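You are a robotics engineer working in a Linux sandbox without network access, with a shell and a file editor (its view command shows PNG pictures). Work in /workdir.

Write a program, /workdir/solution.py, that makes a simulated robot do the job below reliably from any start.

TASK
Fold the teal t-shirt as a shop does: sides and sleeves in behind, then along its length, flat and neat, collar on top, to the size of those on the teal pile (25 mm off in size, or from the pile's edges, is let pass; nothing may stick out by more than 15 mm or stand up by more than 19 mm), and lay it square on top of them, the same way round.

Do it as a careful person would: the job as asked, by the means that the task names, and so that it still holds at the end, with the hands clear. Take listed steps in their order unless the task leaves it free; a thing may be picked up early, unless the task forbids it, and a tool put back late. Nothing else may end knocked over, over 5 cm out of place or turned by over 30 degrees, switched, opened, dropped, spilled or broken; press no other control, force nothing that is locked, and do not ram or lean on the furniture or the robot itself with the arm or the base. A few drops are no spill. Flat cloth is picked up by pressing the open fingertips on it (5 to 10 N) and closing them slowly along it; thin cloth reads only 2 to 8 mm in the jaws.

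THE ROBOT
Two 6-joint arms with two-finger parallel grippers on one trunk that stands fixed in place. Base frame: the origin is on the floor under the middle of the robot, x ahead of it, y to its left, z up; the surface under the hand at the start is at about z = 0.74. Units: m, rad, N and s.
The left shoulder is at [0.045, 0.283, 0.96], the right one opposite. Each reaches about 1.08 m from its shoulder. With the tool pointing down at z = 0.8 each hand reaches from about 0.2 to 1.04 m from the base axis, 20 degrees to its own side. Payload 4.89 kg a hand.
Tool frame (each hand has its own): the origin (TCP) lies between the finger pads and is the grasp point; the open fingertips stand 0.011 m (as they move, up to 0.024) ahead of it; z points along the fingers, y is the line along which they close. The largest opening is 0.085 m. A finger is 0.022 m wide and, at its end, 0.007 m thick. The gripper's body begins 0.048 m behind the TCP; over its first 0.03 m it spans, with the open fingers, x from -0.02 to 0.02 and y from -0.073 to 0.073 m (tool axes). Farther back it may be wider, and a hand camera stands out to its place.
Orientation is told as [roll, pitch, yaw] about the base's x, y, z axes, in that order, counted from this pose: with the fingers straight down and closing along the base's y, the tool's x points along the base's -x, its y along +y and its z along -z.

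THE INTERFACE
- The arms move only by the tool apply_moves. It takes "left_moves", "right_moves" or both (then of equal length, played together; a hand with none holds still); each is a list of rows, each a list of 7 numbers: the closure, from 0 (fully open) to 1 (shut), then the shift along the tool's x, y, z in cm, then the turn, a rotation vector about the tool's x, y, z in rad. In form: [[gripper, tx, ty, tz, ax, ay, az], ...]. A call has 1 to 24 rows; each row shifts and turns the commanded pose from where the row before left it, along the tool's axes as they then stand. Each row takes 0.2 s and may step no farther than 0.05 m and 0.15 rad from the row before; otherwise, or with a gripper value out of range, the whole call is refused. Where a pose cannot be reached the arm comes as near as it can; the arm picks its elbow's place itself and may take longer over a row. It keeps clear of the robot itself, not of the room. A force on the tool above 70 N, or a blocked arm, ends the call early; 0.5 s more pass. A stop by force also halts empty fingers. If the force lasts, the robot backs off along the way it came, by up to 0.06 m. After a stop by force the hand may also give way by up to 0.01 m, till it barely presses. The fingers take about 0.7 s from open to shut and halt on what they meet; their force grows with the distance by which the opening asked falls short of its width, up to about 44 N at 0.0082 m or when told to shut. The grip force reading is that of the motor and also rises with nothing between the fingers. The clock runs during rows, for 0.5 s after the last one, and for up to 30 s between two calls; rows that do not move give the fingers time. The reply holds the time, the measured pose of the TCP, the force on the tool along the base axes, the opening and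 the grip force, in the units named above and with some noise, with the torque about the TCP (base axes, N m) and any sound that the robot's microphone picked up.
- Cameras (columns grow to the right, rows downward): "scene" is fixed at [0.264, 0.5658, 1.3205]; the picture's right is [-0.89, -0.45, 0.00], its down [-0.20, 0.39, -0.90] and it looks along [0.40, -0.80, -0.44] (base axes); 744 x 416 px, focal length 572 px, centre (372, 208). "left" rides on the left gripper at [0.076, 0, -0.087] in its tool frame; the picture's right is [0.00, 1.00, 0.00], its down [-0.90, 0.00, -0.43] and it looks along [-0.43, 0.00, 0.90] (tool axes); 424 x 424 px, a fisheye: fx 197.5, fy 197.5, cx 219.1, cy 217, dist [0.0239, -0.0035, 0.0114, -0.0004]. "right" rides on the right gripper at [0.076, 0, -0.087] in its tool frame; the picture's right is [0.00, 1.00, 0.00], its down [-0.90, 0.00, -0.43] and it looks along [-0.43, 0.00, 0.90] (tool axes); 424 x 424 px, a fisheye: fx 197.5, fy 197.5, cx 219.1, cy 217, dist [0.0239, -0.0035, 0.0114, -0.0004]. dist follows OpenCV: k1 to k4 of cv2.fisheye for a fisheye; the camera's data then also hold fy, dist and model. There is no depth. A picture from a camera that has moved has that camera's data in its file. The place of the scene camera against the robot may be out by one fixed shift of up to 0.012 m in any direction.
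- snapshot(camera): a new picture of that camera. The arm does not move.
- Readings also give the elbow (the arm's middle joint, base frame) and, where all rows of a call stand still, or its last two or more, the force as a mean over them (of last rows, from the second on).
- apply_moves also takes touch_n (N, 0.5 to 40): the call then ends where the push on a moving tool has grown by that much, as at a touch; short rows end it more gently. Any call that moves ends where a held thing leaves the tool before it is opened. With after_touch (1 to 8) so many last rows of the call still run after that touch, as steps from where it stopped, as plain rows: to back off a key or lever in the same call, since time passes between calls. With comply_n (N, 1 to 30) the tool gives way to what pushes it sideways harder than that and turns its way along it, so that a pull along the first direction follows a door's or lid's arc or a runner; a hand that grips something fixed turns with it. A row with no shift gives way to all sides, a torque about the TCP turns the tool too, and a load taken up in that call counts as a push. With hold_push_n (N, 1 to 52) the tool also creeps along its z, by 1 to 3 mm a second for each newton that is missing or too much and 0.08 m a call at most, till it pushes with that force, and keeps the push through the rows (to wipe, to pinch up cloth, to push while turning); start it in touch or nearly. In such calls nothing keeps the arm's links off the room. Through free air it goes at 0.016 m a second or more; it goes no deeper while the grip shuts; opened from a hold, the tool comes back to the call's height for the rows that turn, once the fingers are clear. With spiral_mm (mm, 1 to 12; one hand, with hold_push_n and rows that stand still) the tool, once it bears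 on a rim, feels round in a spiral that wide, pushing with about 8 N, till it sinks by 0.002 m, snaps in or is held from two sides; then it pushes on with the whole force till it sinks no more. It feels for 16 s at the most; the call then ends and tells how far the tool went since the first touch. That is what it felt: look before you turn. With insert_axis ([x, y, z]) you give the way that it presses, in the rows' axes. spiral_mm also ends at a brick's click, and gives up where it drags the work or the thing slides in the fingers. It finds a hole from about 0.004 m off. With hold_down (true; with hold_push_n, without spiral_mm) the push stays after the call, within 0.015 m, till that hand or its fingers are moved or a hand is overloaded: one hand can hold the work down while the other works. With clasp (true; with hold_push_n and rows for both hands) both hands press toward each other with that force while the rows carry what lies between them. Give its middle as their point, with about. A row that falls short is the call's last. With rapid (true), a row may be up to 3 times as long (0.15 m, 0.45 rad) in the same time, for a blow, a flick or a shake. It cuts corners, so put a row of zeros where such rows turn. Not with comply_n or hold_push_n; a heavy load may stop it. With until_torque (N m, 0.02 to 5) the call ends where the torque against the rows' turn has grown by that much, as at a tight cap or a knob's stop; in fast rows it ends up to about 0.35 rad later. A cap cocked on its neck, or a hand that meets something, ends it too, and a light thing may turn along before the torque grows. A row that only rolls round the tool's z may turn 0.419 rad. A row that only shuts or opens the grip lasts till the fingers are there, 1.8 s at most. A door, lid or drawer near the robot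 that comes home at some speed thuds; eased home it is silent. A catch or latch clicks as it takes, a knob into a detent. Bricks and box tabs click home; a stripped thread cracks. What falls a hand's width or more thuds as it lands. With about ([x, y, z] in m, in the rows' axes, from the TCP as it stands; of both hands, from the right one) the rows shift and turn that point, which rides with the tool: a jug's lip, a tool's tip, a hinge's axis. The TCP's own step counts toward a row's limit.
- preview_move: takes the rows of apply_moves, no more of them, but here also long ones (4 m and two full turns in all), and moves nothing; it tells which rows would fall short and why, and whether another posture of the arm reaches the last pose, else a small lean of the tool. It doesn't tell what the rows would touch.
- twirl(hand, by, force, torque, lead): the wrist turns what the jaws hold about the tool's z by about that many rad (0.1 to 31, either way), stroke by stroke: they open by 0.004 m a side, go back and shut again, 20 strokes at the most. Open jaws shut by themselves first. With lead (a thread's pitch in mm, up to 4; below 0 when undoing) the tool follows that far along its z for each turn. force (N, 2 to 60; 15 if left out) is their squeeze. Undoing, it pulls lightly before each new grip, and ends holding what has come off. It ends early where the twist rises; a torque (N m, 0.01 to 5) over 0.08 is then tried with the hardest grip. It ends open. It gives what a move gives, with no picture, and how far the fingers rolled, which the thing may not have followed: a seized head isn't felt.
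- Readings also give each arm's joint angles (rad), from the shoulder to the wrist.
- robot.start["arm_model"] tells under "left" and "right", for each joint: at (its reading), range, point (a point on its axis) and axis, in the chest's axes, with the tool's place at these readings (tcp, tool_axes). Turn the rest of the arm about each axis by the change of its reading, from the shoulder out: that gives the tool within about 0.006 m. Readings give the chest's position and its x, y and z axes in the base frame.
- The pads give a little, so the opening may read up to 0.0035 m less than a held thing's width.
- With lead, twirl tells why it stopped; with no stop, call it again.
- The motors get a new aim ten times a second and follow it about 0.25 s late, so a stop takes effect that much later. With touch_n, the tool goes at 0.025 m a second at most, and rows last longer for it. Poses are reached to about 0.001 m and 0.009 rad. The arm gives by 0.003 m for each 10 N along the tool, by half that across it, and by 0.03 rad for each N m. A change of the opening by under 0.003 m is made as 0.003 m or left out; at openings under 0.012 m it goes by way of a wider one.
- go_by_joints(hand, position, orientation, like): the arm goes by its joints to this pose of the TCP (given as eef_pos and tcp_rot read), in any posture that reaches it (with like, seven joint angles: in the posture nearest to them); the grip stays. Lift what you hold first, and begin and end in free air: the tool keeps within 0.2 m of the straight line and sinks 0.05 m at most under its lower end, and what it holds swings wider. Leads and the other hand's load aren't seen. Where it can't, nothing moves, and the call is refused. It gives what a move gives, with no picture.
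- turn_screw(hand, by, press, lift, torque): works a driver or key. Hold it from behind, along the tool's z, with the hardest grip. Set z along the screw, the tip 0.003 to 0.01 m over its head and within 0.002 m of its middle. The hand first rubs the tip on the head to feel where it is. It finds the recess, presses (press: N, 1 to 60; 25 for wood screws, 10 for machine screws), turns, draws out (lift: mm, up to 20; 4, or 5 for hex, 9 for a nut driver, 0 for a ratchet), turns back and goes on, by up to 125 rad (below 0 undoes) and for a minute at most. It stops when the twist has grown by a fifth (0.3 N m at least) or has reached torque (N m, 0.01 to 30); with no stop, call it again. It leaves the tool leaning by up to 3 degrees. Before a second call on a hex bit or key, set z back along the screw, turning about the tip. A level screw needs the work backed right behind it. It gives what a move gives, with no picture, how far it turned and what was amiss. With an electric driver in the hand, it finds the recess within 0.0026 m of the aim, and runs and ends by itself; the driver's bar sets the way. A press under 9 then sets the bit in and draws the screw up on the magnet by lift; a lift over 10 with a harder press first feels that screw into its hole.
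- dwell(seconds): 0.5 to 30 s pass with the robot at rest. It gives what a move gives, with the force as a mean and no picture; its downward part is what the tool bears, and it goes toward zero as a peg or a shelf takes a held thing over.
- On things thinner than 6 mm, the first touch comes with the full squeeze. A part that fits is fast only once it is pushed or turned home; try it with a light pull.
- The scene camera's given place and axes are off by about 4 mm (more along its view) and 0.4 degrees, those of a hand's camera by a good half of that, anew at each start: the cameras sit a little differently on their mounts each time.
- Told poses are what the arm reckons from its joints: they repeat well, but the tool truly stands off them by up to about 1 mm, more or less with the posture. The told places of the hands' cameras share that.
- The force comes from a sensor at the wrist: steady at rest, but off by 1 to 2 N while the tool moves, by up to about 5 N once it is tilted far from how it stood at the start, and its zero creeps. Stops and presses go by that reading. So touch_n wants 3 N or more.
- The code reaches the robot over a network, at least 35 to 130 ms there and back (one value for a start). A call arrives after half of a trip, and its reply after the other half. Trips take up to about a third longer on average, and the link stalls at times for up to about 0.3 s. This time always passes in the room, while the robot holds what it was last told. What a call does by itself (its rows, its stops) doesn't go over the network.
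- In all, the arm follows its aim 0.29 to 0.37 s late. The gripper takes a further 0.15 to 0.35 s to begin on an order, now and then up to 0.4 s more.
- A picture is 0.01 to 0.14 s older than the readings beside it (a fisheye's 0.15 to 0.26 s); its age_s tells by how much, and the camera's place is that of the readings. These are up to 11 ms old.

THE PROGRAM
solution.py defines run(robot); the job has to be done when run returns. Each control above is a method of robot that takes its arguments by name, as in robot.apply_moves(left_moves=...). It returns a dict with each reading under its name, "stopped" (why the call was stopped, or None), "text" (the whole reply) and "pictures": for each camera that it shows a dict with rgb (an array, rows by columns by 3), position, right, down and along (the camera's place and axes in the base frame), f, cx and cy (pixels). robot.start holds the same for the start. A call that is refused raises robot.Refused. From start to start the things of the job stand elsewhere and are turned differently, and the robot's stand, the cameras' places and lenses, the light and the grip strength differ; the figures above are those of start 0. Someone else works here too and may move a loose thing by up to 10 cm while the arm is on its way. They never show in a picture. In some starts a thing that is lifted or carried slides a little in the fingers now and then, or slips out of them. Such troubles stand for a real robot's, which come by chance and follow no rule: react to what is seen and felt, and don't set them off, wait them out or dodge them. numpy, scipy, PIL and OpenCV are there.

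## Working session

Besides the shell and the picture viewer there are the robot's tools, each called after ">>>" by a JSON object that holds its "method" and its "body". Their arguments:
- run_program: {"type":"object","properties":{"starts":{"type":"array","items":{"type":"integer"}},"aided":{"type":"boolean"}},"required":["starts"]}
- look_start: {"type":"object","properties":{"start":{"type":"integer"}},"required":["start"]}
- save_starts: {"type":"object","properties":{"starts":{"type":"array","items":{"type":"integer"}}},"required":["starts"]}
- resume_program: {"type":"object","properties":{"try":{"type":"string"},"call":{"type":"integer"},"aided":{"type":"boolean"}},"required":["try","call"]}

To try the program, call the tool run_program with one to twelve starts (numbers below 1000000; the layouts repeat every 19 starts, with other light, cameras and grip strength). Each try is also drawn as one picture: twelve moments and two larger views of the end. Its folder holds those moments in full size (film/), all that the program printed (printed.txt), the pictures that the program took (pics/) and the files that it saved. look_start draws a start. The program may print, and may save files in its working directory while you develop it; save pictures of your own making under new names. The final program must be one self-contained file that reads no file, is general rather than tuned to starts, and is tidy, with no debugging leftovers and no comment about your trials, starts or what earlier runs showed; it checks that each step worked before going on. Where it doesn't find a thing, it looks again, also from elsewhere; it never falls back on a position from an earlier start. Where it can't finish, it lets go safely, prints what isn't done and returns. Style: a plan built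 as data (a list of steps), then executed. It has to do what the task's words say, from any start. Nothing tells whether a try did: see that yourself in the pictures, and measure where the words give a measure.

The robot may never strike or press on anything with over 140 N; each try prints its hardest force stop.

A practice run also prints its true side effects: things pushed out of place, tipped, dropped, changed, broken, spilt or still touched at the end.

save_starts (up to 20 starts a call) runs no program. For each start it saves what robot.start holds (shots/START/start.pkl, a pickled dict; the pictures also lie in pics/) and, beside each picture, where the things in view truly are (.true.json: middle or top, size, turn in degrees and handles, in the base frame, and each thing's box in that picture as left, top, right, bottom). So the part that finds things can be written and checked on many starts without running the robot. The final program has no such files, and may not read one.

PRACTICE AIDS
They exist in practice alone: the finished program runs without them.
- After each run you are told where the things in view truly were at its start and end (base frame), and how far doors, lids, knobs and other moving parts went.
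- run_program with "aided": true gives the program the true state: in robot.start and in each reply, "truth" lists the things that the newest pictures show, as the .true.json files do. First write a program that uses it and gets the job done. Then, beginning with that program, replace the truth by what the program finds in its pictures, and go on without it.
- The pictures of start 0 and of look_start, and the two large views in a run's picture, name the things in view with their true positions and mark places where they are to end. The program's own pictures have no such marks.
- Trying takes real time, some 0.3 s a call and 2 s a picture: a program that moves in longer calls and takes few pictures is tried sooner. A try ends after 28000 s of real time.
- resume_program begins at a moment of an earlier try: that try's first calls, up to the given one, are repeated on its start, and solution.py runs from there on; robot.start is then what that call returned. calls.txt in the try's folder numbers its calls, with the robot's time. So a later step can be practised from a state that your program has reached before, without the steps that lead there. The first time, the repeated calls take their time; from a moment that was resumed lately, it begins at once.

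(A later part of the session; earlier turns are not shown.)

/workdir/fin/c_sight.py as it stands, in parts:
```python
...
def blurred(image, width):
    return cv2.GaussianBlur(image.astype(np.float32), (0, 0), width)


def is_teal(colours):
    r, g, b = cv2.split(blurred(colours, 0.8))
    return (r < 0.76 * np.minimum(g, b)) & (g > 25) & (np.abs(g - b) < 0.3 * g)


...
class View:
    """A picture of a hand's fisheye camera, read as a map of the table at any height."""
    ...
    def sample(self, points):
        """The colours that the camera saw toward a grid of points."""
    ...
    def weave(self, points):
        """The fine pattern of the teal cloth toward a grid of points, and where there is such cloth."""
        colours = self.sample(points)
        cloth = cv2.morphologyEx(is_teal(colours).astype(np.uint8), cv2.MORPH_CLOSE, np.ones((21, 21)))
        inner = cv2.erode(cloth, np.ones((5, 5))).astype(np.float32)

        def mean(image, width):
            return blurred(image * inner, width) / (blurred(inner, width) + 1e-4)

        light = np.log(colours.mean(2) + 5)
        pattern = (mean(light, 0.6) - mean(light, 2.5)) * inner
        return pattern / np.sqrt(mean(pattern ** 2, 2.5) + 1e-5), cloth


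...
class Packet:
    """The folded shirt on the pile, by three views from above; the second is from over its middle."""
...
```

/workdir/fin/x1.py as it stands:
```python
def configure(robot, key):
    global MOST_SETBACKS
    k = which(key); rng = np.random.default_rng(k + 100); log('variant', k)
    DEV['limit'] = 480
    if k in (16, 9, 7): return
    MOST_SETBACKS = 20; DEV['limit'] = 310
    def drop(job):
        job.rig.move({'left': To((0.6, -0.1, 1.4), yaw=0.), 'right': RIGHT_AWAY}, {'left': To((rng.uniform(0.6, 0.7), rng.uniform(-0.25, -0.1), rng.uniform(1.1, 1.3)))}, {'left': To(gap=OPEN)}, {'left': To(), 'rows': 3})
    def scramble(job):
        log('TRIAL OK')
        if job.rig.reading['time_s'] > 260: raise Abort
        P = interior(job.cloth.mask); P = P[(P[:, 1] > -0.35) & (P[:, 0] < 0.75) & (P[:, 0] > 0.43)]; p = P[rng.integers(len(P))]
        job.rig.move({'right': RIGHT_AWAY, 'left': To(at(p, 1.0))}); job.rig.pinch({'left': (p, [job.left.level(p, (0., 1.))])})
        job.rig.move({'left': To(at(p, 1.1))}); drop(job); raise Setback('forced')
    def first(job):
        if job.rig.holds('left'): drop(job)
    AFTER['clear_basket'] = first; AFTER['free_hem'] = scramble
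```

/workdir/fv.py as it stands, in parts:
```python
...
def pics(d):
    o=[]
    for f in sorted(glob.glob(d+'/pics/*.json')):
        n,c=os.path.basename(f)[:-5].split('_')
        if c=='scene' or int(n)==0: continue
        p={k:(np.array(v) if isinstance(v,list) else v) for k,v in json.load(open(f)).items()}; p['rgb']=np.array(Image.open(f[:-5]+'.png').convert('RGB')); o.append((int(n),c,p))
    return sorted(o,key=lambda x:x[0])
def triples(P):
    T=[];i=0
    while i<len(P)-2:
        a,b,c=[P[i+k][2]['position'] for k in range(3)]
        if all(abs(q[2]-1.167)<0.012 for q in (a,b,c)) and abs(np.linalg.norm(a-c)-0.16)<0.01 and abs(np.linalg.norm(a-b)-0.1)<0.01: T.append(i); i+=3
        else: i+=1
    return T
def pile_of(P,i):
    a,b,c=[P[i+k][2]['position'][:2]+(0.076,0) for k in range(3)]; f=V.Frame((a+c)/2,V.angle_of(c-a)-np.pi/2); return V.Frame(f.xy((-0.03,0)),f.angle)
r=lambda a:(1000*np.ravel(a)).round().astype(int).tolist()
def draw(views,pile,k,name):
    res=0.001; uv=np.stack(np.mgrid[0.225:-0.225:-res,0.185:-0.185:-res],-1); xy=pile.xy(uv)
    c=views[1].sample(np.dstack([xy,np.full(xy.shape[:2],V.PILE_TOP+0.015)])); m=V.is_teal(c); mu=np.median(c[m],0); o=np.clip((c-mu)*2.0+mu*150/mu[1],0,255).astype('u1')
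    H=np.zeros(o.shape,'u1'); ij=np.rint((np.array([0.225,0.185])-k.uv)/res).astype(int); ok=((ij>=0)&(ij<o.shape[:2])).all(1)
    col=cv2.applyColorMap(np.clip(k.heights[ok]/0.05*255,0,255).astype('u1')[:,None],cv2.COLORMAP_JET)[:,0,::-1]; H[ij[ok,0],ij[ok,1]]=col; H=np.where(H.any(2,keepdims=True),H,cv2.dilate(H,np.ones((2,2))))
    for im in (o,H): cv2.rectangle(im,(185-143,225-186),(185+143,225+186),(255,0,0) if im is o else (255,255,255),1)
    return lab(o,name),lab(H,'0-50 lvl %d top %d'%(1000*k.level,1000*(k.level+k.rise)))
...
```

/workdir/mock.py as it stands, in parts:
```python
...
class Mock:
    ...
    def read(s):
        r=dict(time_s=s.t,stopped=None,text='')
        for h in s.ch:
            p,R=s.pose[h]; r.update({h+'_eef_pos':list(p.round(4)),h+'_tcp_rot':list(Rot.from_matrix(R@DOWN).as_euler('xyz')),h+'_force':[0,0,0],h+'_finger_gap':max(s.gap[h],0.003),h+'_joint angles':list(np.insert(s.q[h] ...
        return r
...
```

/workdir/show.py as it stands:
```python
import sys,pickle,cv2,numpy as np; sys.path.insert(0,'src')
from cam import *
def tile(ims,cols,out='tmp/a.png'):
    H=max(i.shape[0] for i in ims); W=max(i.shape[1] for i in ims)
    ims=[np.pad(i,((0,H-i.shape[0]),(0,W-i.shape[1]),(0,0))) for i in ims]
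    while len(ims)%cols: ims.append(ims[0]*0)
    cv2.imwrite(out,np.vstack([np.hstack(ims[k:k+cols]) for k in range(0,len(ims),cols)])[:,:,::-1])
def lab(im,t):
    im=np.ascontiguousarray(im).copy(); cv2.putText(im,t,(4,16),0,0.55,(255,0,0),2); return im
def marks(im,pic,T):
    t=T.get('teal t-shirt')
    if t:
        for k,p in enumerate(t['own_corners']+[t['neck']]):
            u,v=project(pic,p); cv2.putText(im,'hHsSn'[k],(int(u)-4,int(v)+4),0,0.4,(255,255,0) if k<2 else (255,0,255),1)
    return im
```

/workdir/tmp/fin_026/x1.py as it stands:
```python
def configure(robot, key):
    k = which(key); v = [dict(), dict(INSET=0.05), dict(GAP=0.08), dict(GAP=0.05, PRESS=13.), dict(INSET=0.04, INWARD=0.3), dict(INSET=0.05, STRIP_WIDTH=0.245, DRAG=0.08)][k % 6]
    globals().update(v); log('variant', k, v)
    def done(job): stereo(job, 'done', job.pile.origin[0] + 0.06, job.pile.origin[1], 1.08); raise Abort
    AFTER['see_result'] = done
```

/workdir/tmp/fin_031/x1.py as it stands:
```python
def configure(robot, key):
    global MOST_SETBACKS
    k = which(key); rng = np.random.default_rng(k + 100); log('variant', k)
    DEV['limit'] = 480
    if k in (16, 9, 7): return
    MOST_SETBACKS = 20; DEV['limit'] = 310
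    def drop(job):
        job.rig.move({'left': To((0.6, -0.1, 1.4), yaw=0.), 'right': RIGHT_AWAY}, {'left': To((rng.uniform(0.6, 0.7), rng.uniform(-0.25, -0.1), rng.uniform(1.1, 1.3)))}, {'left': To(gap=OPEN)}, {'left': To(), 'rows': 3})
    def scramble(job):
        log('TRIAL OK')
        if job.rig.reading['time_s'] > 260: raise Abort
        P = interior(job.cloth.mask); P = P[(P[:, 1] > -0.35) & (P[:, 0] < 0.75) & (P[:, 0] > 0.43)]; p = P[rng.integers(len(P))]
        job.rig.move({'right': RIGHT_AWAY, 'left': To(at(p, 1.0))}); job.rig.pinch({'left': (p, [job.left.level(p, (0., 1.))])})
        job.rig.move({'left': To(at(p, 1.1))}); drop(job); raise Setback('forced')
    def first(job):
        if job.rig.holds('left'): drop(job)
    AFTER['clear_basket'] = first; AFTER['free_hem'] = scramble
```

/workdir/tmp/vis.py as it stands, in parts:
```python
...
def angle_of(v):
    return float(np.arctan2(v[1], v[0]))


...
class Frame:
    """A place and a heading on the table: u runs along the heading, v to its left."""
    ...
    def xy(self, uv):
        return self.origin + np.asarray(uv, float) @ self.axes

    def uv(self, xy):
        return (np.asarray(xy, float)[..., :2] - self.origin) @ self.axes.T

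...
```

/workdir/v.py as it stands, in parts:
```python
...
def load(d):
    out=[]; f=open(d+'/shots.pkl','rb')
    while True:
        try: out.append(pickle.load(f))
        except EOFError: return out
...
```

View /workdir/tmp/a.png

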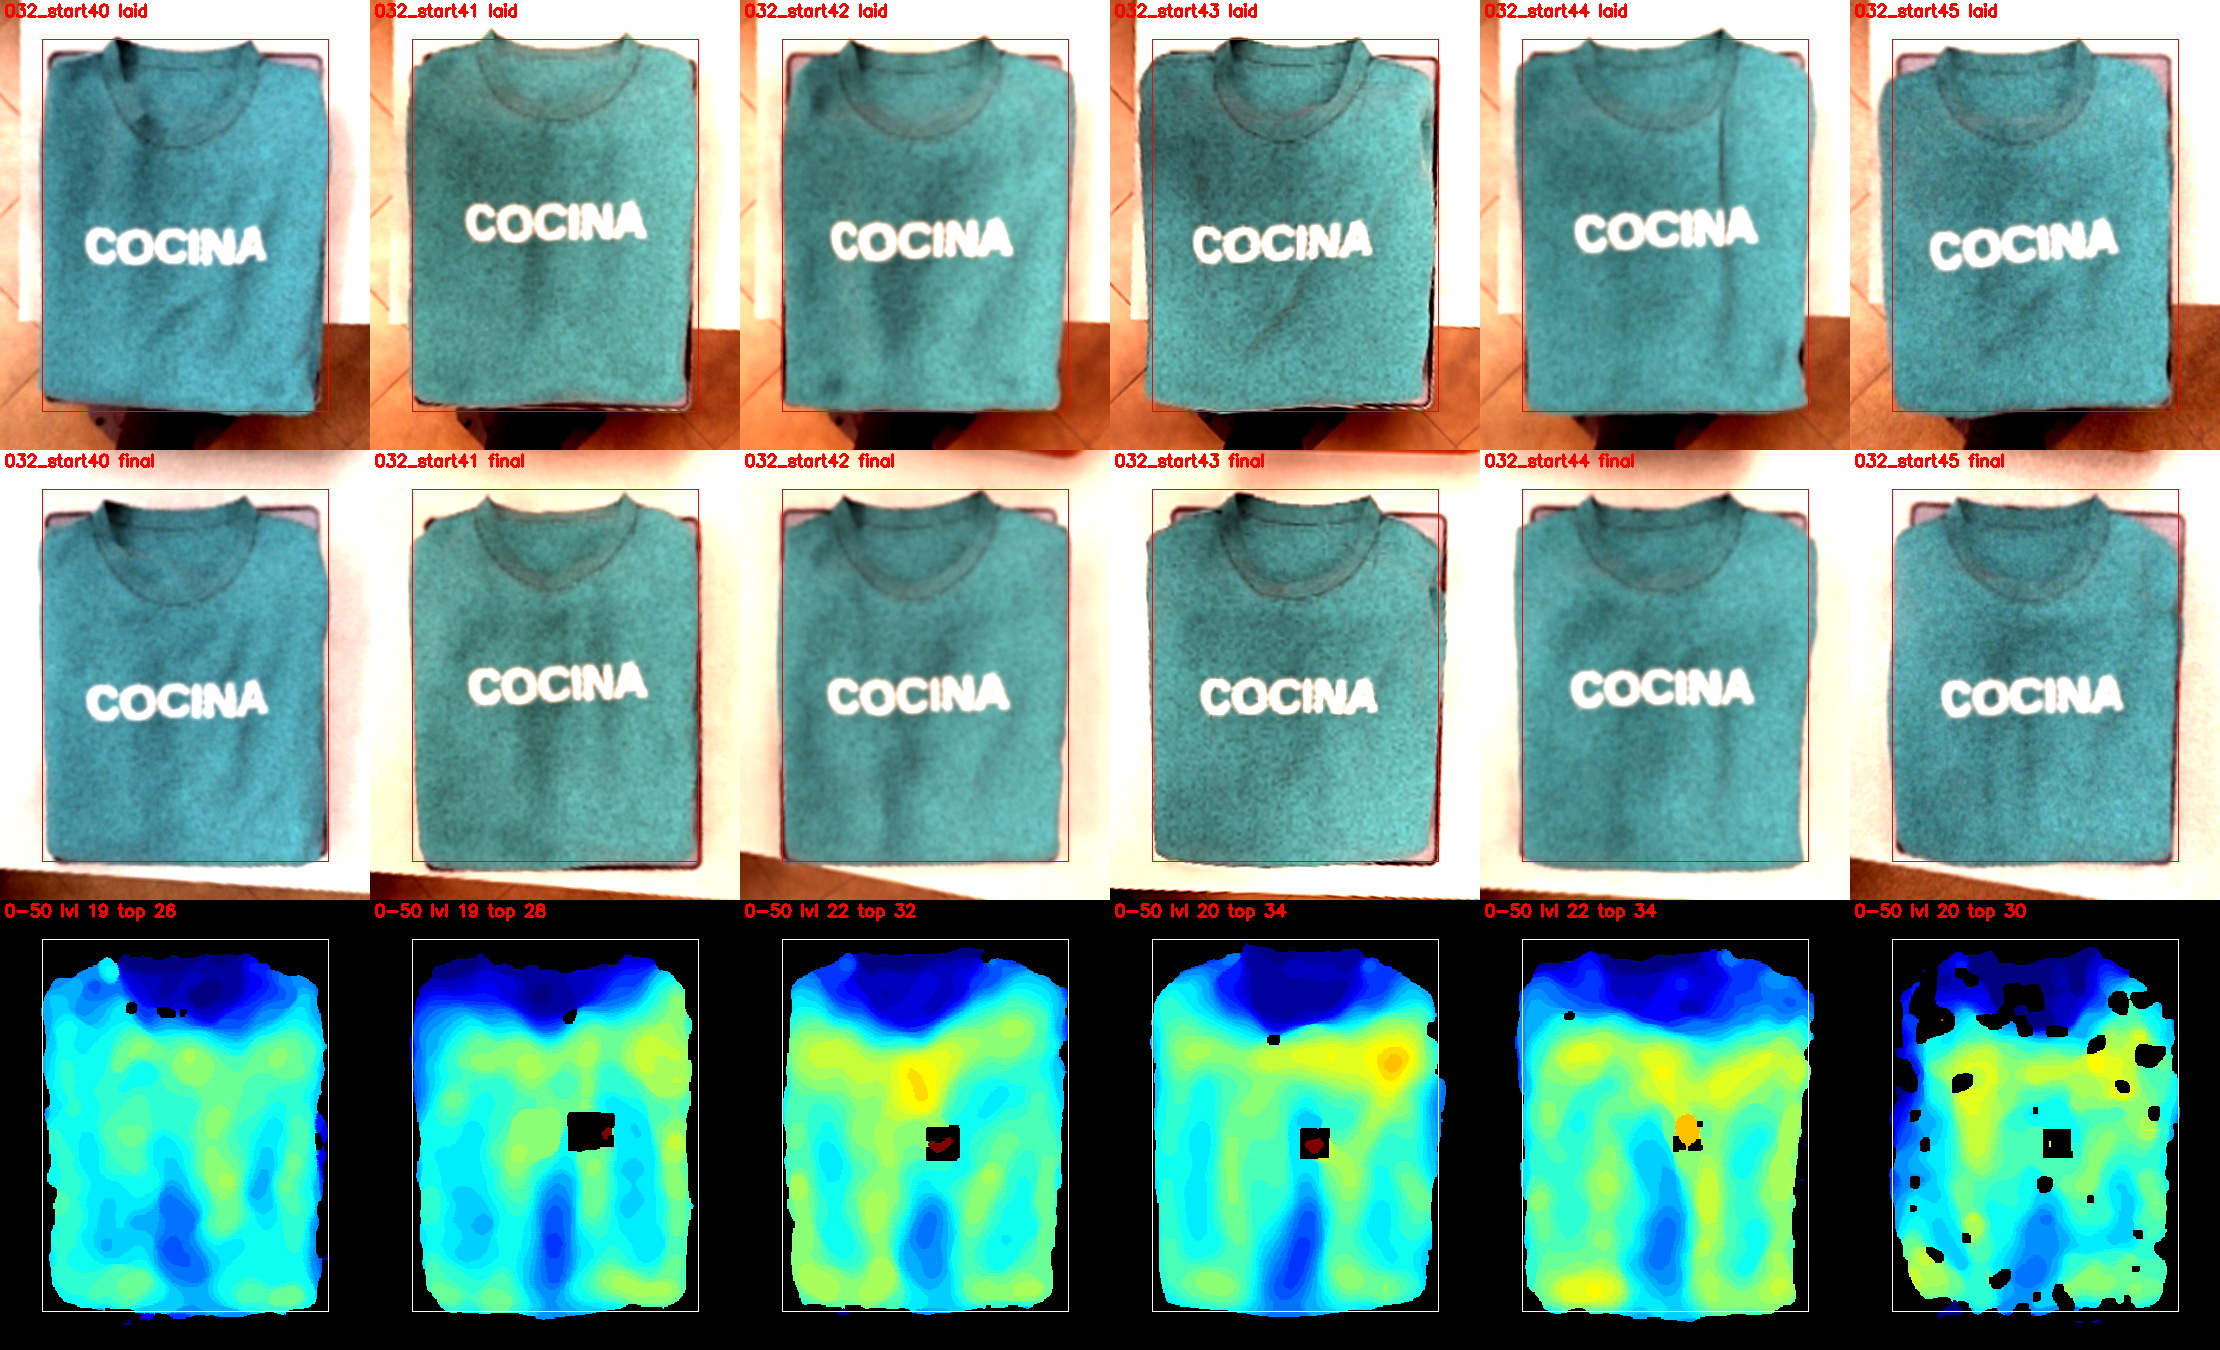

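```bash
cd /workdir; cat > t11.py <<'EOF'
import sys,glob; sys.path.insert(0,'tmp'); from w import *; import vis as V
for d in sorted(sum((glob.glob(f'runs/{r}_start*') for r in sys.argv[1].split(',')),[])):
    A=load(d); P=None; last=None
    for t,p,T,_ in A:
        if 'folded teal t-shirt' in T and T['folded teal t-shirt']['centre'][2]>0.76: P=T['folded teal t-shirt']
        if t in('see_result','see_outline','st_done') and 'teal t-shirt' in T: last=(P,T['teal t-shirt']); break
    if last:
        P,S=last; f=V.Frame(P['centre'],np.radians(P['yaw']+90)); print(d[5:],'neck',(1000*f.uv(S['neck'])).round(),S['neck'][2],'mid',(1000*f.uv(S['centre'])).round(),'size',S.get('size'),'top',S['top_z'], 'hem',[(1000*f.uv(c)).round().tolist() for c in S['own_corners'][:2]])
print(P); print(S)
EOF
python3 t11.py 026,029,030,031
cat > fs.py <<'EOF'
"""fs.py RUN_startK [x0 x1 y0 y1]: orthos of all table-level looks of a final-build run"""
import sys; from fv import *
d='runs/'+sys.argv[1]; P=pics(d); T=triples(P); skip={i+k for i in T for k in range(3)}; ims=[]
sel=[int(x) for x in sys.argv[2].split(',')] if len(sys.argv)>2 else None
for i,(n,c,p) in enumerate(P):
    if i in skip or (sel and n not in sel) or (not sel and (p['position'][2]<1.2 or not -0.35<p['position'][1]<0)): continue
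    res=0.0015 if sel else 0.0025; xy=np.stack(np.mgrid[1.2:0.3:-res,0.2:-0.7:-res],-1); o=V.View(p).sample(np.dstack([xy,np.full(xy.shape[:2],0.747)]))
    ims.append(lab(np.clip(o*1.3,0,255).astype('u1'),'%s %d %s'%(d[5:],n,c)))
tile(ims,3 if sel else 5)
EOF
python3 fs.py 032_start44
```

```text
026_start0 neck [179. -16.] 0.785 mid [-9. -6.] size None top 0.829 hem [[138.0, 69.0], [127.0, -50.0]]
026_start1 neck [183.   2.] 0.785 mid [-7. -1.] size None top 0.82 hem [[137.0, 89.0], [117.0, -45.0]]
026_start2 neck [158.  17.] 0.785 mid [-15.   1.] size None top 0.82 hem [[153.0, 109.0], [134.0, -26.0]]
026_start3 neck [173.   3.] 0.785 mid [-6. -1.] size None top 0.826 hem [[138.0, 99.0], [137.0, -60.0]]
026_start4 neck [174.  10.] 0.785 mid [-7.  0.] size None top 0.827 hem [[140.0, 96.0], [146.0, -73.0]]
026_start5 neck [171.  16.] 0.785 mid [-2.  3.] size None top 0.825 hem [[152.0, 113.0], [146.0, -47.0]]
029_start26 neck [193.   5.] 0.774 mid [-7. -7.] size None top 0.823 hem [[102.0, 34.0], [91.0, -69.0]]
029_start27 neck [196.   8.] 0.779 mid [-2. -8.] size None top 0.823 hem [[125.0, 36.0], [114.0, -70.0]]
029_start29 neck [200.  18.] 0.767 mid [ 0. -1.] size None top 0.82 hem [[120.0, 54.0], [106.0, -28.0]]
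029_start30 neck [189.  20.] 0.785 mid [-6. -5.] size None top 0.823 hem [[135.0, 80.0], [108.0, -80.0]]
029_start31 neck [171. -13.] 0.785 mid [-10. -13.] size None top 0.828 hem [[144.0, 58.0], [110.0, -93.0]]
029_start34 neck [189.   8.] 0.785 mid [ -7. -10.] size None top 0.82 hem [[134.0, 77.0], [101.0, -64.0]]
030_start13 neck [190.  -3.] 0.781 mid [-8.  0.] size None top 0.824 hem [[115.0, 44.0], [104.0, -48.0]]
030_start14 neck [183.  -1.] 0.785 mid [-8.  1.] size None top 0.824 hem [[136.0, 69.0], [113.0, -63.0]]
030_start16 neck [185.  -2.] 0.785 mid [-6.  0.] size None top 0.826 hem [[133.0, 43.0], [131.0, -74.0]]
030_start17 neck [183.  21.] 0.785 mid [-11.  -1.] size None top 0.821 hem [[123.0, 54.0], [126.0, -64.0]]
030_start18 neck [185.  -9.] 0.785 mid [-4.  1.] size None top 0.82 hem [[143.0, 76.0], [131.0, -75.0]]
030_start6 neck [191. -14.] 0.778 mid [-1. -3.] size None top 0.828 hem [[102.0, 67.0], [111.0, -43.0]]
031_start16 neck [196.   2.] 0.783 mid [-7.  8.] size None top 0.832 hem [[118.0, 81.0], [116.0, -57.0]]
{'name': 'folded teal t-shirt', 'centre': [0.505, -0.854, 0.773], 'size': [0.286, 0.372, 0.02], 'yaw': -89.0, 'tilt': 0, 'foot_top_z': [0.764, 0.783]}
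{'name': 'teal t-shirt', 'centre': [0.5, -0.049, 0.797], 'corners': [[0.666, -0.183, 0.803], [0.654, 0.102, 0.785], [0.344, 0.07, 0.803], [0.341, -0.182, 0.813]], 'top_z': 0.832, 'own_corners': [[0.625, 0.024, 0.792], [0.623, -0.114, 0.794], [0.595, -0.046, 0.793], [0.614, -0.031, 0.792]], 'lies_open': 0.3, 'neck': [0.703, -0.055, 0.783]}
```

View /workdir/tmp/a.png

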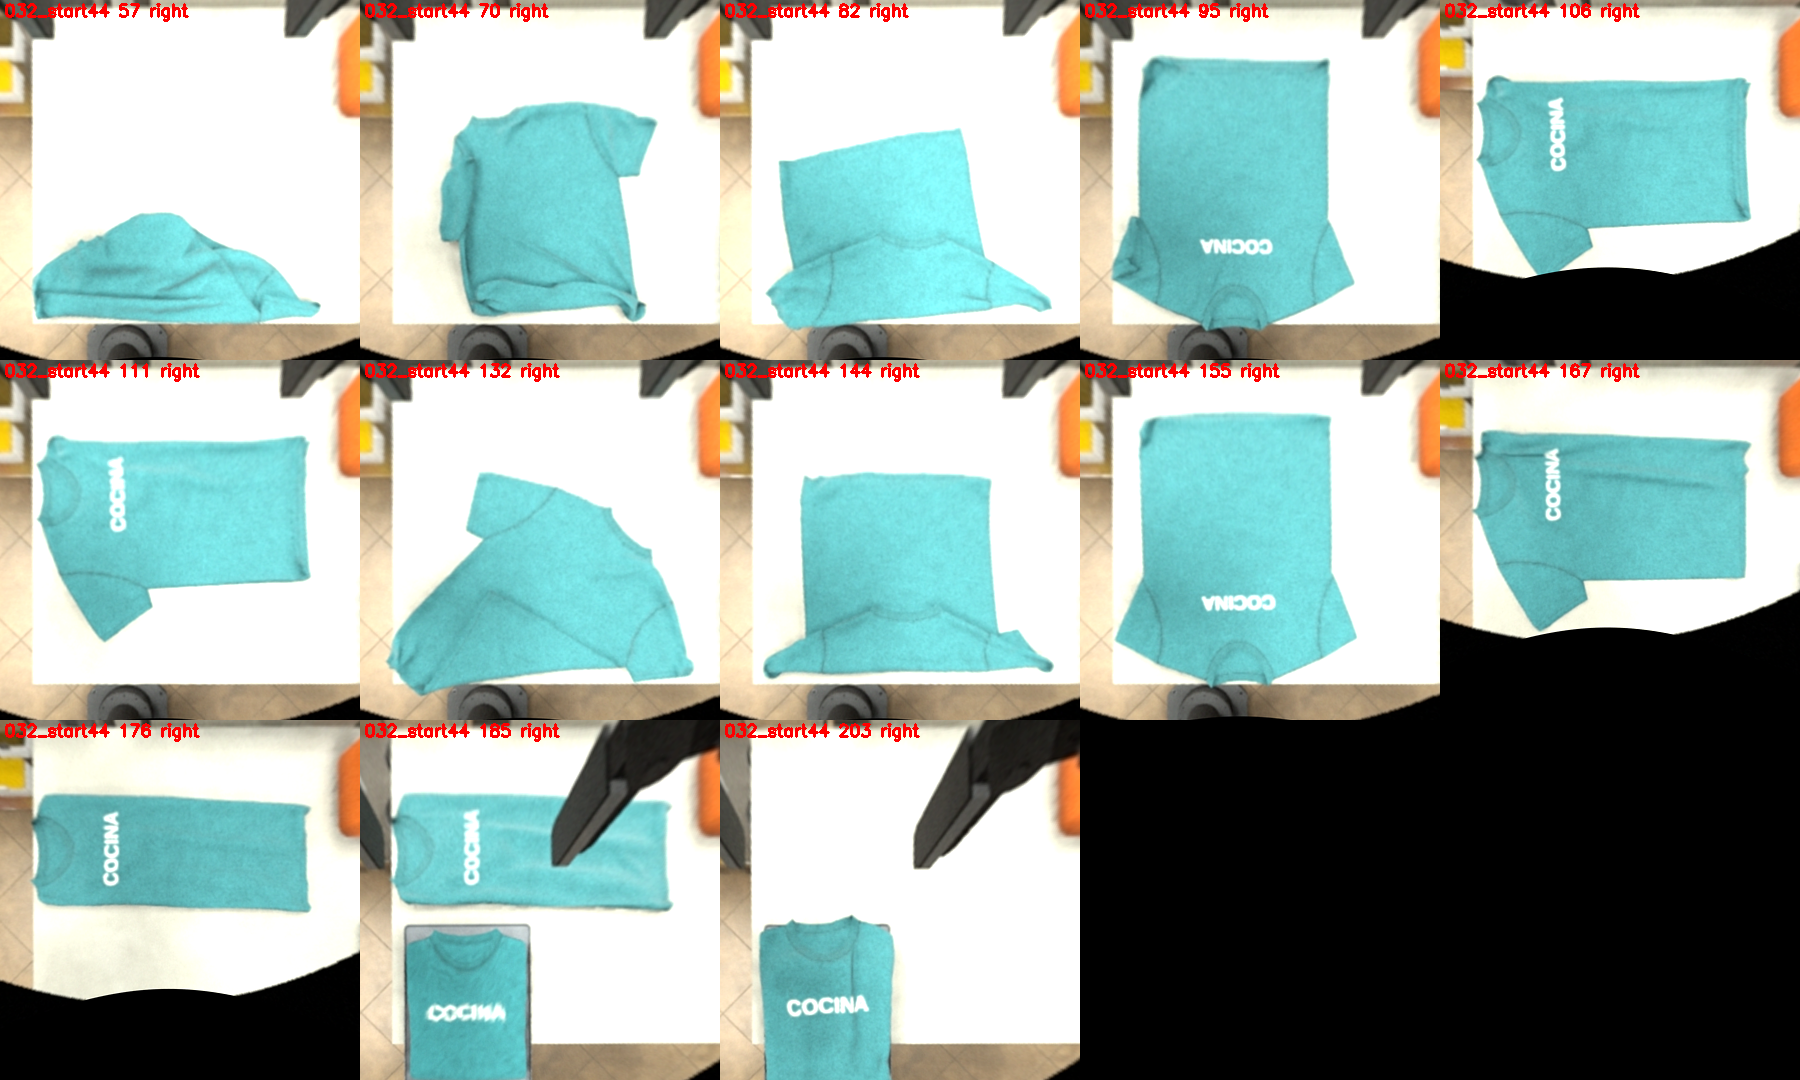

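```bash
cd /workdir; python3 - <<'EOF'
def rep(a,b):
    global s
    assert s.count(a)==1,(s.count(a),a); s=s.replace(a,b)
p='fin/c_sight.py'; s=open(p).read()
rep('''        cloth = cv2.morphologyEx(is_teal(colours).astype(np.uint8), cv2.MORPH_CLOSE, np.ones((21, 21)))
''','''        cloth = cv2.morphologyEx(is_teal(colours).astype(np.uint8), cv2.MORPH_CLOSE, np.ones((21, 21)))
        cv2.fillPoly(cloth, cv2.findContours(cloth, cv2.RETR_EXTERNAL, cv2.CHAIN_APPROX_NONE)[0], 1)
''')
open(p,'w').write(s)
EOF
./mk; cat > fp.py <<'EOF'
"""fp.py RUN : height maps of all triples"""
from fv import *
rows=[]
for d in sorted(sum((glob.glob(f'runs/{x}_start*') for x in sys.argv[1].split(',')),[])):
    P=pics(d); row=[]; o=d[5:]
    for i in triples(P)[-5:]:
        pile=pile_of(P,i); views=[V.View(P[i+k][2]) for k in range(3)]; k=V.Packet(views,pile); o+=' | %d: %d/%d/%d'%(P[i][0],*r([k.level,k.level+k.rise,k.heights.max()]))
        row.append(cv2.resize(draw(views,pile,k,'')[1],None,fx=0.7,fy=0.7))
    print(o); rows.append(row[1:]+[row[0]*0]*(5-len(row)))
tile([x[j] for j in range(4) for x in rows],len(rows))
EOF
python3 fp.py 032
```

```text
032_start40 | 132: 19/31/31 | 147: 19/30/30 | 165: 19/27/27
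032_start41 | 125: 24/39/40 | 141: 22/39/39 | 159: 19/28/28
032_start42 | 126: 24/45/45 | 142: 25/45/45 | 160: 22/34/34 | 171: 22/33/33
032_start43 | 121: 24/43/43 | 137: 24/43/43 | 155: 22/37/37 | 166: 21/34/36 | 177: 21/33/34
032_start44 | 196: 28/39/40 | 211: 27/39/39 | 229: 22/31/31
032_start45 | 133: 27/42/42 | 148: 25/40/40 | 166: 21/34/34 | 177: 21/30/40
```

View /workdir/tmp/a.png

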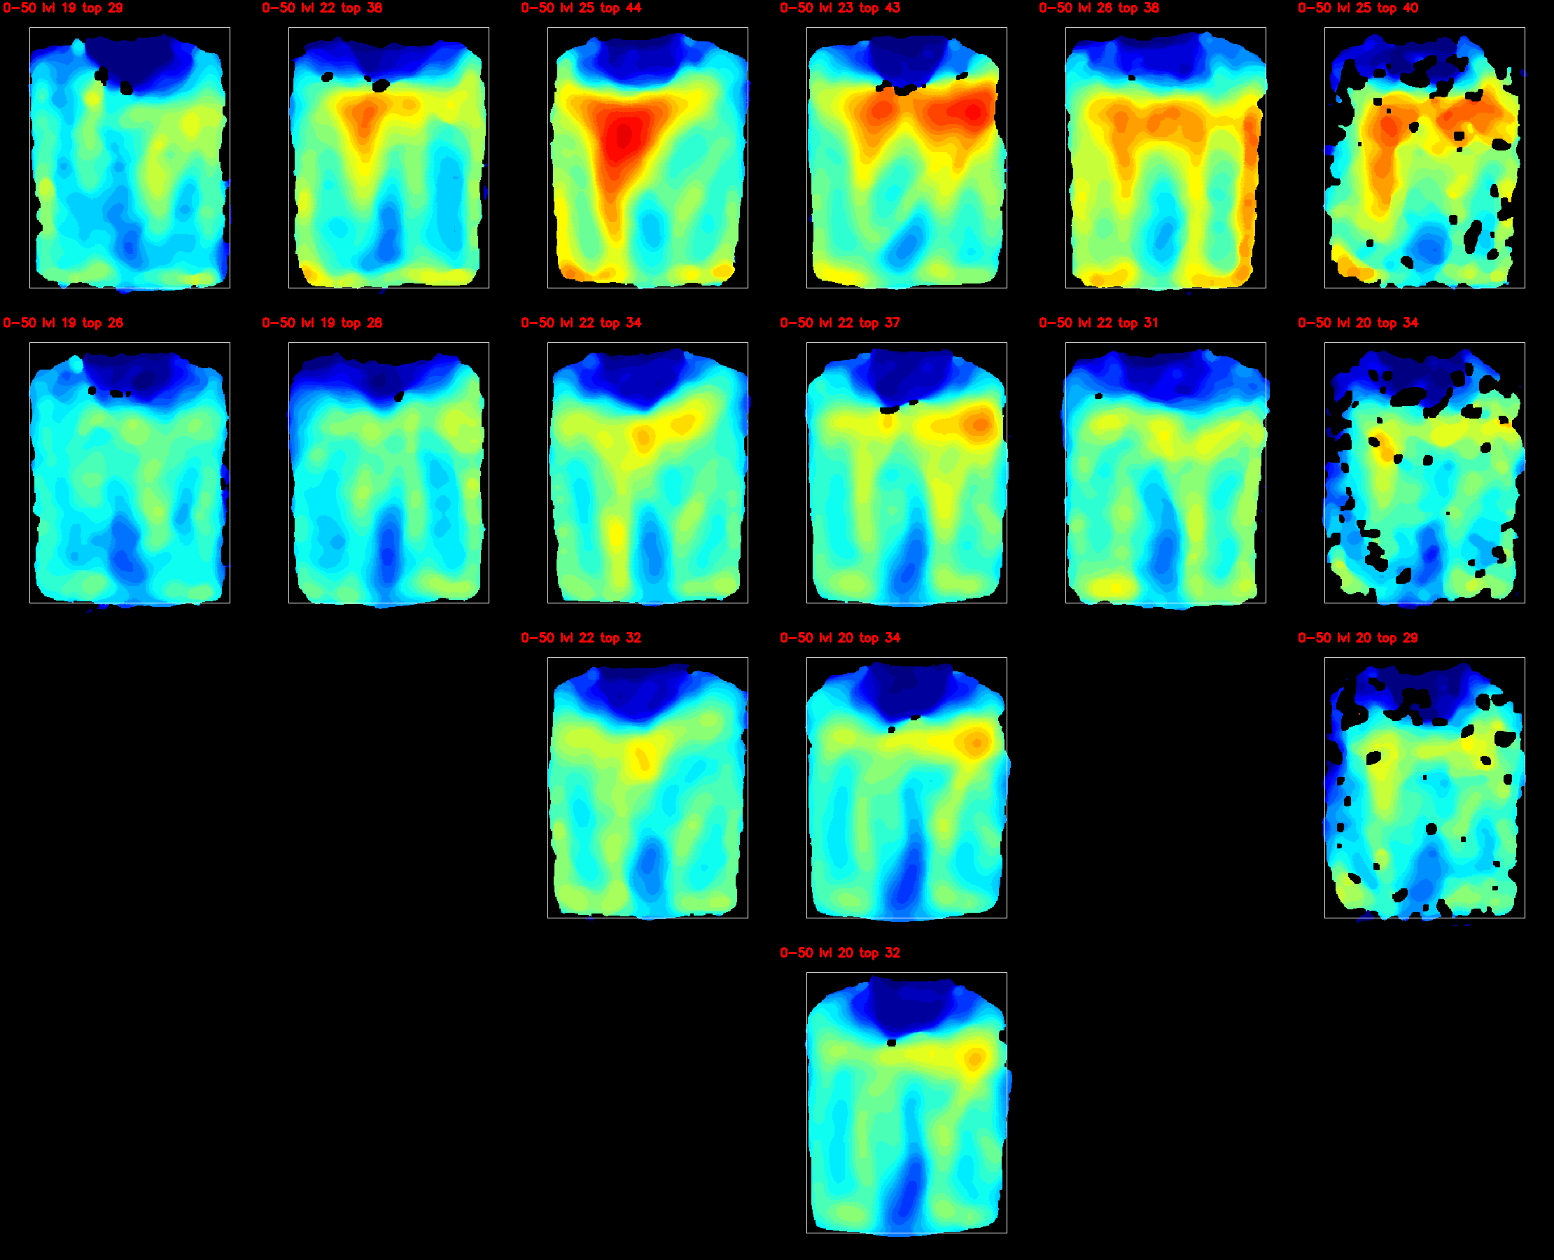

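```bash
cd /workdir; cat tmp/fin_029/x1.py 2>/dev/null | head -40; echo ------; tail -45 runs/030_start13/solution.py | cut -c1-220; for k in 13 14 16 17; do echo == $k; grep -n "SNAP st_\|SNAP see_result\|relief" runs/030_start$k/log.txt | awk '{print $3,$4,$NF}' | uniq | tr '\n' ';' | cut -c1-600; echo; done
```

```text
def pats(job):
    rig, pile = job.rig, job.pile
    for side in (1, -1):
        legs = []
        for u in (-0.135, -0.045, 0.045, 0.12):
            p = pile.xy((u, side * 0.122)); y = pile.angle - side * np.pi / 2
            legs += [dict(right=To(at(p, 0.85), 0.04, y)), dict(right=To(at(p, PILE_TOP + 0.011), 0.04, y), step=0.03), dict(right=To(), rows=2), dict(right=To(at(p, 0.85), 0.04, y))]
        rig.play(dict(right=To(at(pile.xy((-0.135, side * 0.122)), 0.9), 0.04, y)), *legs)
    p = pile.xy((0.07, 0.0))
    rig.play(dict(right=To(at(p, 0.87), 0.04, pile.angle)), dict(right=To(at(p, PILE_TOP + 0.013), 0.04, pile.angle), step=0.03), dict(right=To(), rows=2), dict(right=To(at(p, 0.87), 0.04, pile.angle)))
def configure(robot, key):
    global MOST_FOLDS
    k = which(key)
    v = [dict(), dict(INSETS=(0.05, 0.065)), dict(INSETS=(0.06, 0.072)), dict(INSETS=(0.05, 0.07), TENSION=0.011), dict(GAP=0.07, DRAG=0.08), dict(GAP=0.085, STRIP_WIDTH=0.27)][k % 6]
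    globals().update(v); log('variant', k, v); MOST_FOLDS = 1; DEV['limit'] = 400
    def home(job):
        stereo(job, 'home', job.pile.origin[0] + 0.06, job.pile.origin[1], 1.08); pats(job)
        stereo(job, 'pat', job.pile.origin[0] + 0.06, job.pile.origin[1], 1.08)
    AFTER['return_tray'] = home
    if k % 6 == 4:
        def again(job):
            def stop(job): raise Abort
            AFTER['take_tip'] = stop; raise Setback('forced')
        AFTER['see_result'] = again
------
    table = {s.do: wrapped(s) for s in PLAN}
    PLAN = [Step(s.what, table[s.do], table.get(s.back_to, table[s.do])) for s in PLAN]
    try: _run(robot)
    except Abort: log('ABORT'); print('aborted')
    except Exception: log(traceback.format_exc()); print(traceback.format_exc()[-400:])
STARTS = [(63,22,57,-22),(54,25,57,-33),(56,21,58,-31),(61,29,51,-23),(54,14,66,-36),(54,14,63,-36),(53,17,51,-23),(59,15,65,-28),(54,16,69,-41),(53,17,51,-23),(58,23,63,-32),(62,19,68,-39),(56,25,52,-21),(54,15,53,-19),
def which(key): return int(np.argmin(norm(np.array(STARTS) - key)))
def pat(job, spots, turn, depth, gap, rows=2):
    rig, pile = job.rig, job.pile; y = pile.angle + turn; legs = []
    for uv in spots:
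        p = pile.xy(uv); up = dict(right=To(at(p, PILE_TOP + 0.062), gap, y))
        legs += [up, dict(right=To(at(p, PILE_TOP + depth), gap, y), step=0.03), dict(right=To(), rows=rows), up]
    if not legs: return
    rig.play(dict(right=To(at(pile.xy(spots[0]), 0.9), gap, y)), *legs[:3])
    rig.play(*legs[3:])
def triple(job, tag):
    keep = DEV['tag']; DEV['tag'] = 'st_' + tag
    views = [job.rig.look("right", {"left": LEFT_AWAY, "right": To(at(job.pile.xy(uv), 1.08), OPEN, 0.0)}) for uv in ((0.03, -0.08), (0.09, 0.0), (0.03, 0.08))]
    DEV['tag'] = keep
    return relief(views, job.pile)
def peaks(uv, h, gap, most=10, over=0.007):
    level = np.median(h); spots = []
    while len(spots) < most and len(h) and h.max() > level + over:
        top = uv[h >= h.max() - 0.0016]; s = top[np.argmin(norm(top - np.median(top, 0)))]
        keep = np.any(np.abs(uv - s) > (gap / 2 + 0.015, 0.025), axis=1); uv, h = uv[keep], h[keep]
        spots.append(np.clip(s, (gap / 2 - 0.172, -0.128), (0.16 - gap / 2, 0.128)))
    log('  peaks', [rnd(s) for s in spots]); return spots
def configure(robot, key):
    global MOST_FOLDS
    k = which(key); DEV['limit'] = 560; MOST_FOLDS = 1
    depth, gap, order = {13: (0.011, 0.04, 'PEP'), 14: (0.004, 0.04, 'PEP'), 16: (0.004, 0.03, 'EPP'), 17: (0.008, 0.03, 'PEP'), 18: (0.008, 0.03, 'P'), 6: (0.004, 0.03, 'P')}[k]
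    log('variant', k, depth, gap, order)
    def home(job):
        uv, h = triple(job, 'home')
        for i, o in enumerate(order):
            if o == 'P': pat(job, peaks(uv, h, gap), -np.pi / 2, depth - 0.004 * (i == 2), gap)
            else:
                pat(job, [(u, s * 0.125) for s in (1, -1) for u in s * np.array([-0.152, -0.09, -0.03, 0.03, 0.09, 0.152]) if u < 0.15], -np.pi / 2, depth, gap)
                pat(job, [(-0.168, v) for v in (0.1, 0.04, -0.04, -0.1)], 0.0, depth, gap)
            uv, h = triple(job, 'pat%d' % i)
    AFTER['return_tray'] = home
    if k in (18, 6):
        def again(job):
            if job.folds == 1: raise Setback('forced')
        AFTER['see_result'] = again
== 13
see_result right 0.824;[0.022, 0.033, 0.036];st_home right 0.824;[0.021, 0.033, 0.034];st_pat0 right 0.816;[0.018, 0.025, 0.027];st_pat1 right 0.815;[0.016, 0.025, 0.027];st_pat2 right 0.813;[0.018, 0.024, 0.027];

== 14
see_result right 0.824;[0.027, 0.036, 0.037];st_home right 0.823;[0.028, 0.037, 0.039];st_pat0 right 0.823;[0.027, 0.037, 0.039];st_pat1 right 0.819;[0.025, 0.034, 0.037];st_pat2 right 0.819;[0.024, 0.034, 0.036];

== 16
see_result right 0.826;[0.024, 0.034, 0.039];st_home right 0.825;[0.022, 0.033, 0.039];st_pat0 right 0.822;[0.021, 0.031, 0.036];st_pat1 right 0.814;[0.019, 0.027, 0.028];st_pat2 right 0.815;[0.018, 0.024, 0.028];

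== 17
see_result right 0.821;[0.024, 0.033, 0.034];st_home right 0.82;[0.019, 0.03, 0.031];st_pat0 right 0.821;[0.022, 0.028, 0.031];st_pat1 right 0.819;[0.016, 0.021, 0.024];st_pat2 right 0.819;[0.018, 0.024, 0.025];
```

```bash
cd /workdir; for k in 13 14 16 17; do echo == $k; grep "('r', \[[-0-9., ]*0\.\(79\|78\|80\)[0-9]*\]" runs/030_start$k/log.txt | tail -8 | cut -c1-110; done; echo; grep "('r', \[[-0-9., ]*0\.\(79\|78\|80\)[0-9]*\]" runs/029_start27/log.txt | tail -8 | cut -c1-110; sed -n 176,186p runs/032_start43/calls.txt; grep -n "SNAP pat_flat" runs/031_start16/log.txt | awk '{print $1,$NF}'
```

```text
== 13
[2813] 251.4 dt 4.9 ('r', [0.635, -0.758, 0.794], [1.1, 0.4, 2.0], 0.04) 
[3004] 274.9 dt 4.7 ('r', [0.516, -0.593, 0.794], [0.3, 1.4, 2.3], 0.0404) 
[3186] 290.7 dt 2.5 ('r', [0.497, -0.616, 0.794], [0.6, 1.0, 2.8], 0.0404) 
[3282] 304.4 dt 4.7 ('r', [0.636, -0.751, 0.79], [-1.1, 0.8, 6.9], 0.04) 
[3549] 332.2 dt 1.9 ('r', [0.906, -0.735, 0.788], [0.3, 0.2, -0.4], 0.004) 
[3555] 335.3 dt 3.1 ('r', [0.54, -0.126, 0.786], [0.4, 1.1, -0.2], 0.004) 
[3571] 347.9 dt 1.9 ('r', [0.593, -0.14, 0.788], [0.6, 0.3, -0.2], 0.004) 
[3574] 349.2 dt 1.3 ('r', [0.54, -0.126, 0.786], [2.1, -0.7, 3.0], 0.004) 
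== 14
[2708] 212.5 dt 8.3 ('l', [0.356, 0.012, 0.805], [1.2, -0.7, 1.2], 0.006) ('r', [0.354, -0.144, 0.805], [1.2, 
[2726] 213.8 dt 1.3 ('l', [0.356, 0.012, 0.805], [0.2, -0.4, 0.5], 0.0252) ('r', [0.354, -0.144, 0.805], [0.4,
[2874] 249.3 dt 5.5 ('r', [0.636, -0.849, 0.787], [-0.4, 0.5, 11.7], 0.0408) 
[2920] 260.1 dt 4.4 ('r', [0.48, -0.72, 0.787], [-0.1, 0.3, 7.3], 0.0405) 
[3106] 277.2 dt 2.5 ('r', [0.468, -0.747, 0.787], [-1.4, 0.6, 10.0], 0.0405) 
[3209] 293.1 dt 4.7 ('r', [0.631, -0.845, 0.783], [-2.1, 1.9, 16.4], 0.0411) 
[3254] 309.8 dt 2.0 ('r', [0.912, -0.729, 0.788], [0.1, 0.1, -0.1], 0.0039) 
[3261] 312.7 dt 2.9 ('r', [0.555, -0.138, 0.786], [-0.8, -1.0, 0.2], 0.0039) 
== 16
[2598] 207.8 dt 8.1 ('l', [0.368, 0.013, 0.805], [1.7, -1.8, -0.9], 0.0065) ('r', [0.368, -0.143, 0.805], [1.0
[2629] 209.2 dt 1.4 ('l', [0.368, 0.013, 0.805], [0.8, -1.5, -1.4], 0.0244) ('r', [0.368, -0.143, 0.805], [0.3
[2790] 243.5 dt 4.7 ('r', [0.481, -0.678, 0.787], [-1.5, -0.8, 8.4], 0.0304) 
[2980] 259.5 dt 2.5 ('r', [0.469, -0.705, 0.787], [-0.5, 0.5, 8.5], 0.03) 
[3070] 272.9 dt 4.5 ('r', [0.669, -0.744, 0.787], [-1.3, 2.2, 13.1], 0.0304) 
[3314] 295.9 dt 5.1 ('r', [0.732, -0.889, 0.783], [-0.2, 2.1, 17.7], 0.0307) 
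[3596] 326.9 dt 1.8 ('r', [0.912, -0.729, 0.788], [0.7, -0.1, -0.2], 0.004) 
[3602] 329.9 dt 3.0 ('r', [0.573, -0.118, 0.786], [1.6, -1.6, 5.3], 0.004) 
== 17
[2463] 208.6 dt 8.2 ('l', [0.35, 0.008, 0.805], [2.5, 0.7, 1.7], 0.0072) ('r', [0.352, -0.146, 0.805], [0.7, 0
[2491] 210.1 dt 1.5 ('l', [0.35, 0.008, 0.805], [1.1, 1.0, 0.9], 0.0253) ('r', [0.352, -0.146, 0.805], [0.5, 0
[2670] 242.7 dt 4.9 ('r', [0.693, -0.742, 0.791], [-1.0, 1.7, 5.9], 0.0296) 
[2858] 265.5 dt 4.6 ('r', [0.483, -0.655, 0.791], [-0.5, 0.8, 2.9], 0.0304) 
[3035] 281.3 dt 2.5 ('r', [0.47, -0.682, 0.791], [-0.3, 1.4, 4.3], 0.0304) 
[3125] 294.5 dt 4.4 ('r', [0.63, -0.773, 0.787], [-1.2, 0.1, 11.4], 0.0304) 
[3185] 312.3 dt 1.7 ('r', [0.906, -0.735, 0.788], [-1.4, 0.5, 0.0], 0.004) 
[3192] 315.2 dt 2.9 ('r', [0.558, -0.121, 0.786], [0.3, 0.3, 3.0], 0.004) 

[13]   6.7 dt 1.5 ('r', [0.884, -0.773, 0.793], [0.0, 0.1, -0.1], 0.0852) 
[218]  30.0 dt 1.7 ('r', [0.565, -0.14, 0.788], [-0.3, -0.7, 0.2], 0.004) 
[249]  32.9 dt 2.9 ('r', [0.91, -0.73, 0.786], [0.2, -1.0, 4.2], 0.004) 
[409]  42.5 dt 1.7 ('r', [0.609, -0.139, 0.78], [-0.4, 0.2, 0.2], 0.05) 
[612]  53.7 dt 1.6 ('l', [0.6, 0.149, 0.87], [0.4, 0.1, 0.2], 0.0848) ('r', [0.61, -0.139, 0.78], [0.2, 0.8, 0
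[2014] 181.0 dt 2.1 ('r', [0.505, -1.052, 0.793], [0.1, 0.9, 1.0], 0.0848) 
[2214] 211.1 dt 8.9 ('l', [0.365, -0.009, 0.805], [1.8, 0.9, 1.9], 0.0072) ('r', [0.365, -0.145, 0.805], [1.1,
[2233] 212.6 dt 1.5 ('l', [0.365, -0.009, 0.805], [-0.3, 0.7, -0.2], 0.0252) ('r', [0.365, -0.145, 0.805], [0.
142:[1973] 0.831
144:[1976] 0.831
146:[1979] 0.831
158:[2303] 0.814
160:[2305] 0.814
162:[2308] 0.814
```

```bash
cd /workdir; cat > t12.py <<'EOF'
import sys,glob; sys.path.insert(0,'tmp'); from w import *; import vis as V
from itertools import combinations
def fine(views,pile,blur=2.5):
    uv=np.stack(np.mgrid[0.22:-0.22:-0.001,0.18:-0.18:-0.001],-1); xy=pile.xy(uv); hs=np.arange(-0.009,0.06,0.001); S=[]
    for h in hs:
        pts=np.dstack([xy,np.full(xy.shape[:2],V.PILE_TOP+h)]); pa,cl=zip(*(v.weave(pts) for v in views))
        S.append(V.blurred(np.mean([a*b for a,b in combinations(pa,2)],0),blur)*np.min(cl,0))
    S=np.array(S); return hs[cv2.medianBlur(S.argmax(0).astype('u1'),5)],S.max(0),xy
ims=[];ims2=[];ims3=[]
for spec in sys.argv[1:]:
    d,tag=spec.split(':'); A=load('runs/'+d); I=[i for i,x in enumerate(A) if x[0]==tag][-3:]; S=[A[i] for i in I]
    a,b,c=[np.array(s[1]['position'][:2])+(0.076,0) for s in S]; f=V.Frame((a+c)/2,V.angle_of(c-a)-np.pi/2); pile=V.Frame(f.xy((-0.03,0)),f.angle)
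    views=[V.View(s[1]) for s in S]; H,Q,xy=fine(views,pile,3.0); T=S[1][2]['teal t-shirt']
    c=views[1].sample(np.dstack([xy,np.full(xy.shape[:2],V.PILE_TOP+0.02)])); m=V.is_teal(c); mu=np.median(c[m],0); o=np.clip((c-mu)*2.0+mu*150/mu[1],0,255).astype('u1')
    col=cv2.applyColorMap(np.clip(H/0.05*255,0,255).astype('u1'),cv2.COLORMAP_JET)[:,:,::-1]*(Q>0.25)[...,None]
    o=lab(o,d+' top %d'%round(1000*(T['top_z']-V.PILE_TOP)))
    for q in T['corners']+T['own_corners']+[T['neck']]:
        u,v=pile.uv(q); cv2.circle(o,(int((0.18-v)*1000),int((0.22-u)*1000)),3,(255,0,0),-1); cv2.putText(o,'%d'%round(1000*(q[2]-V.PILE_TOP)),(int((0.18-v)*1000)+4,int((0.22-u)*1000)),0,0.45,(255,0,0),1)
    ims.append(o); ims2.append(col.astype('u1'))
tile(ims+ims2,len(ims))
EOF
python3 t12.py 030_start17:st_pat2 030_start13:st_pat2 030_start16:st_pat2 030_start14:st_pat2 031_start16:pat_flat
```

```text
(no output)
```

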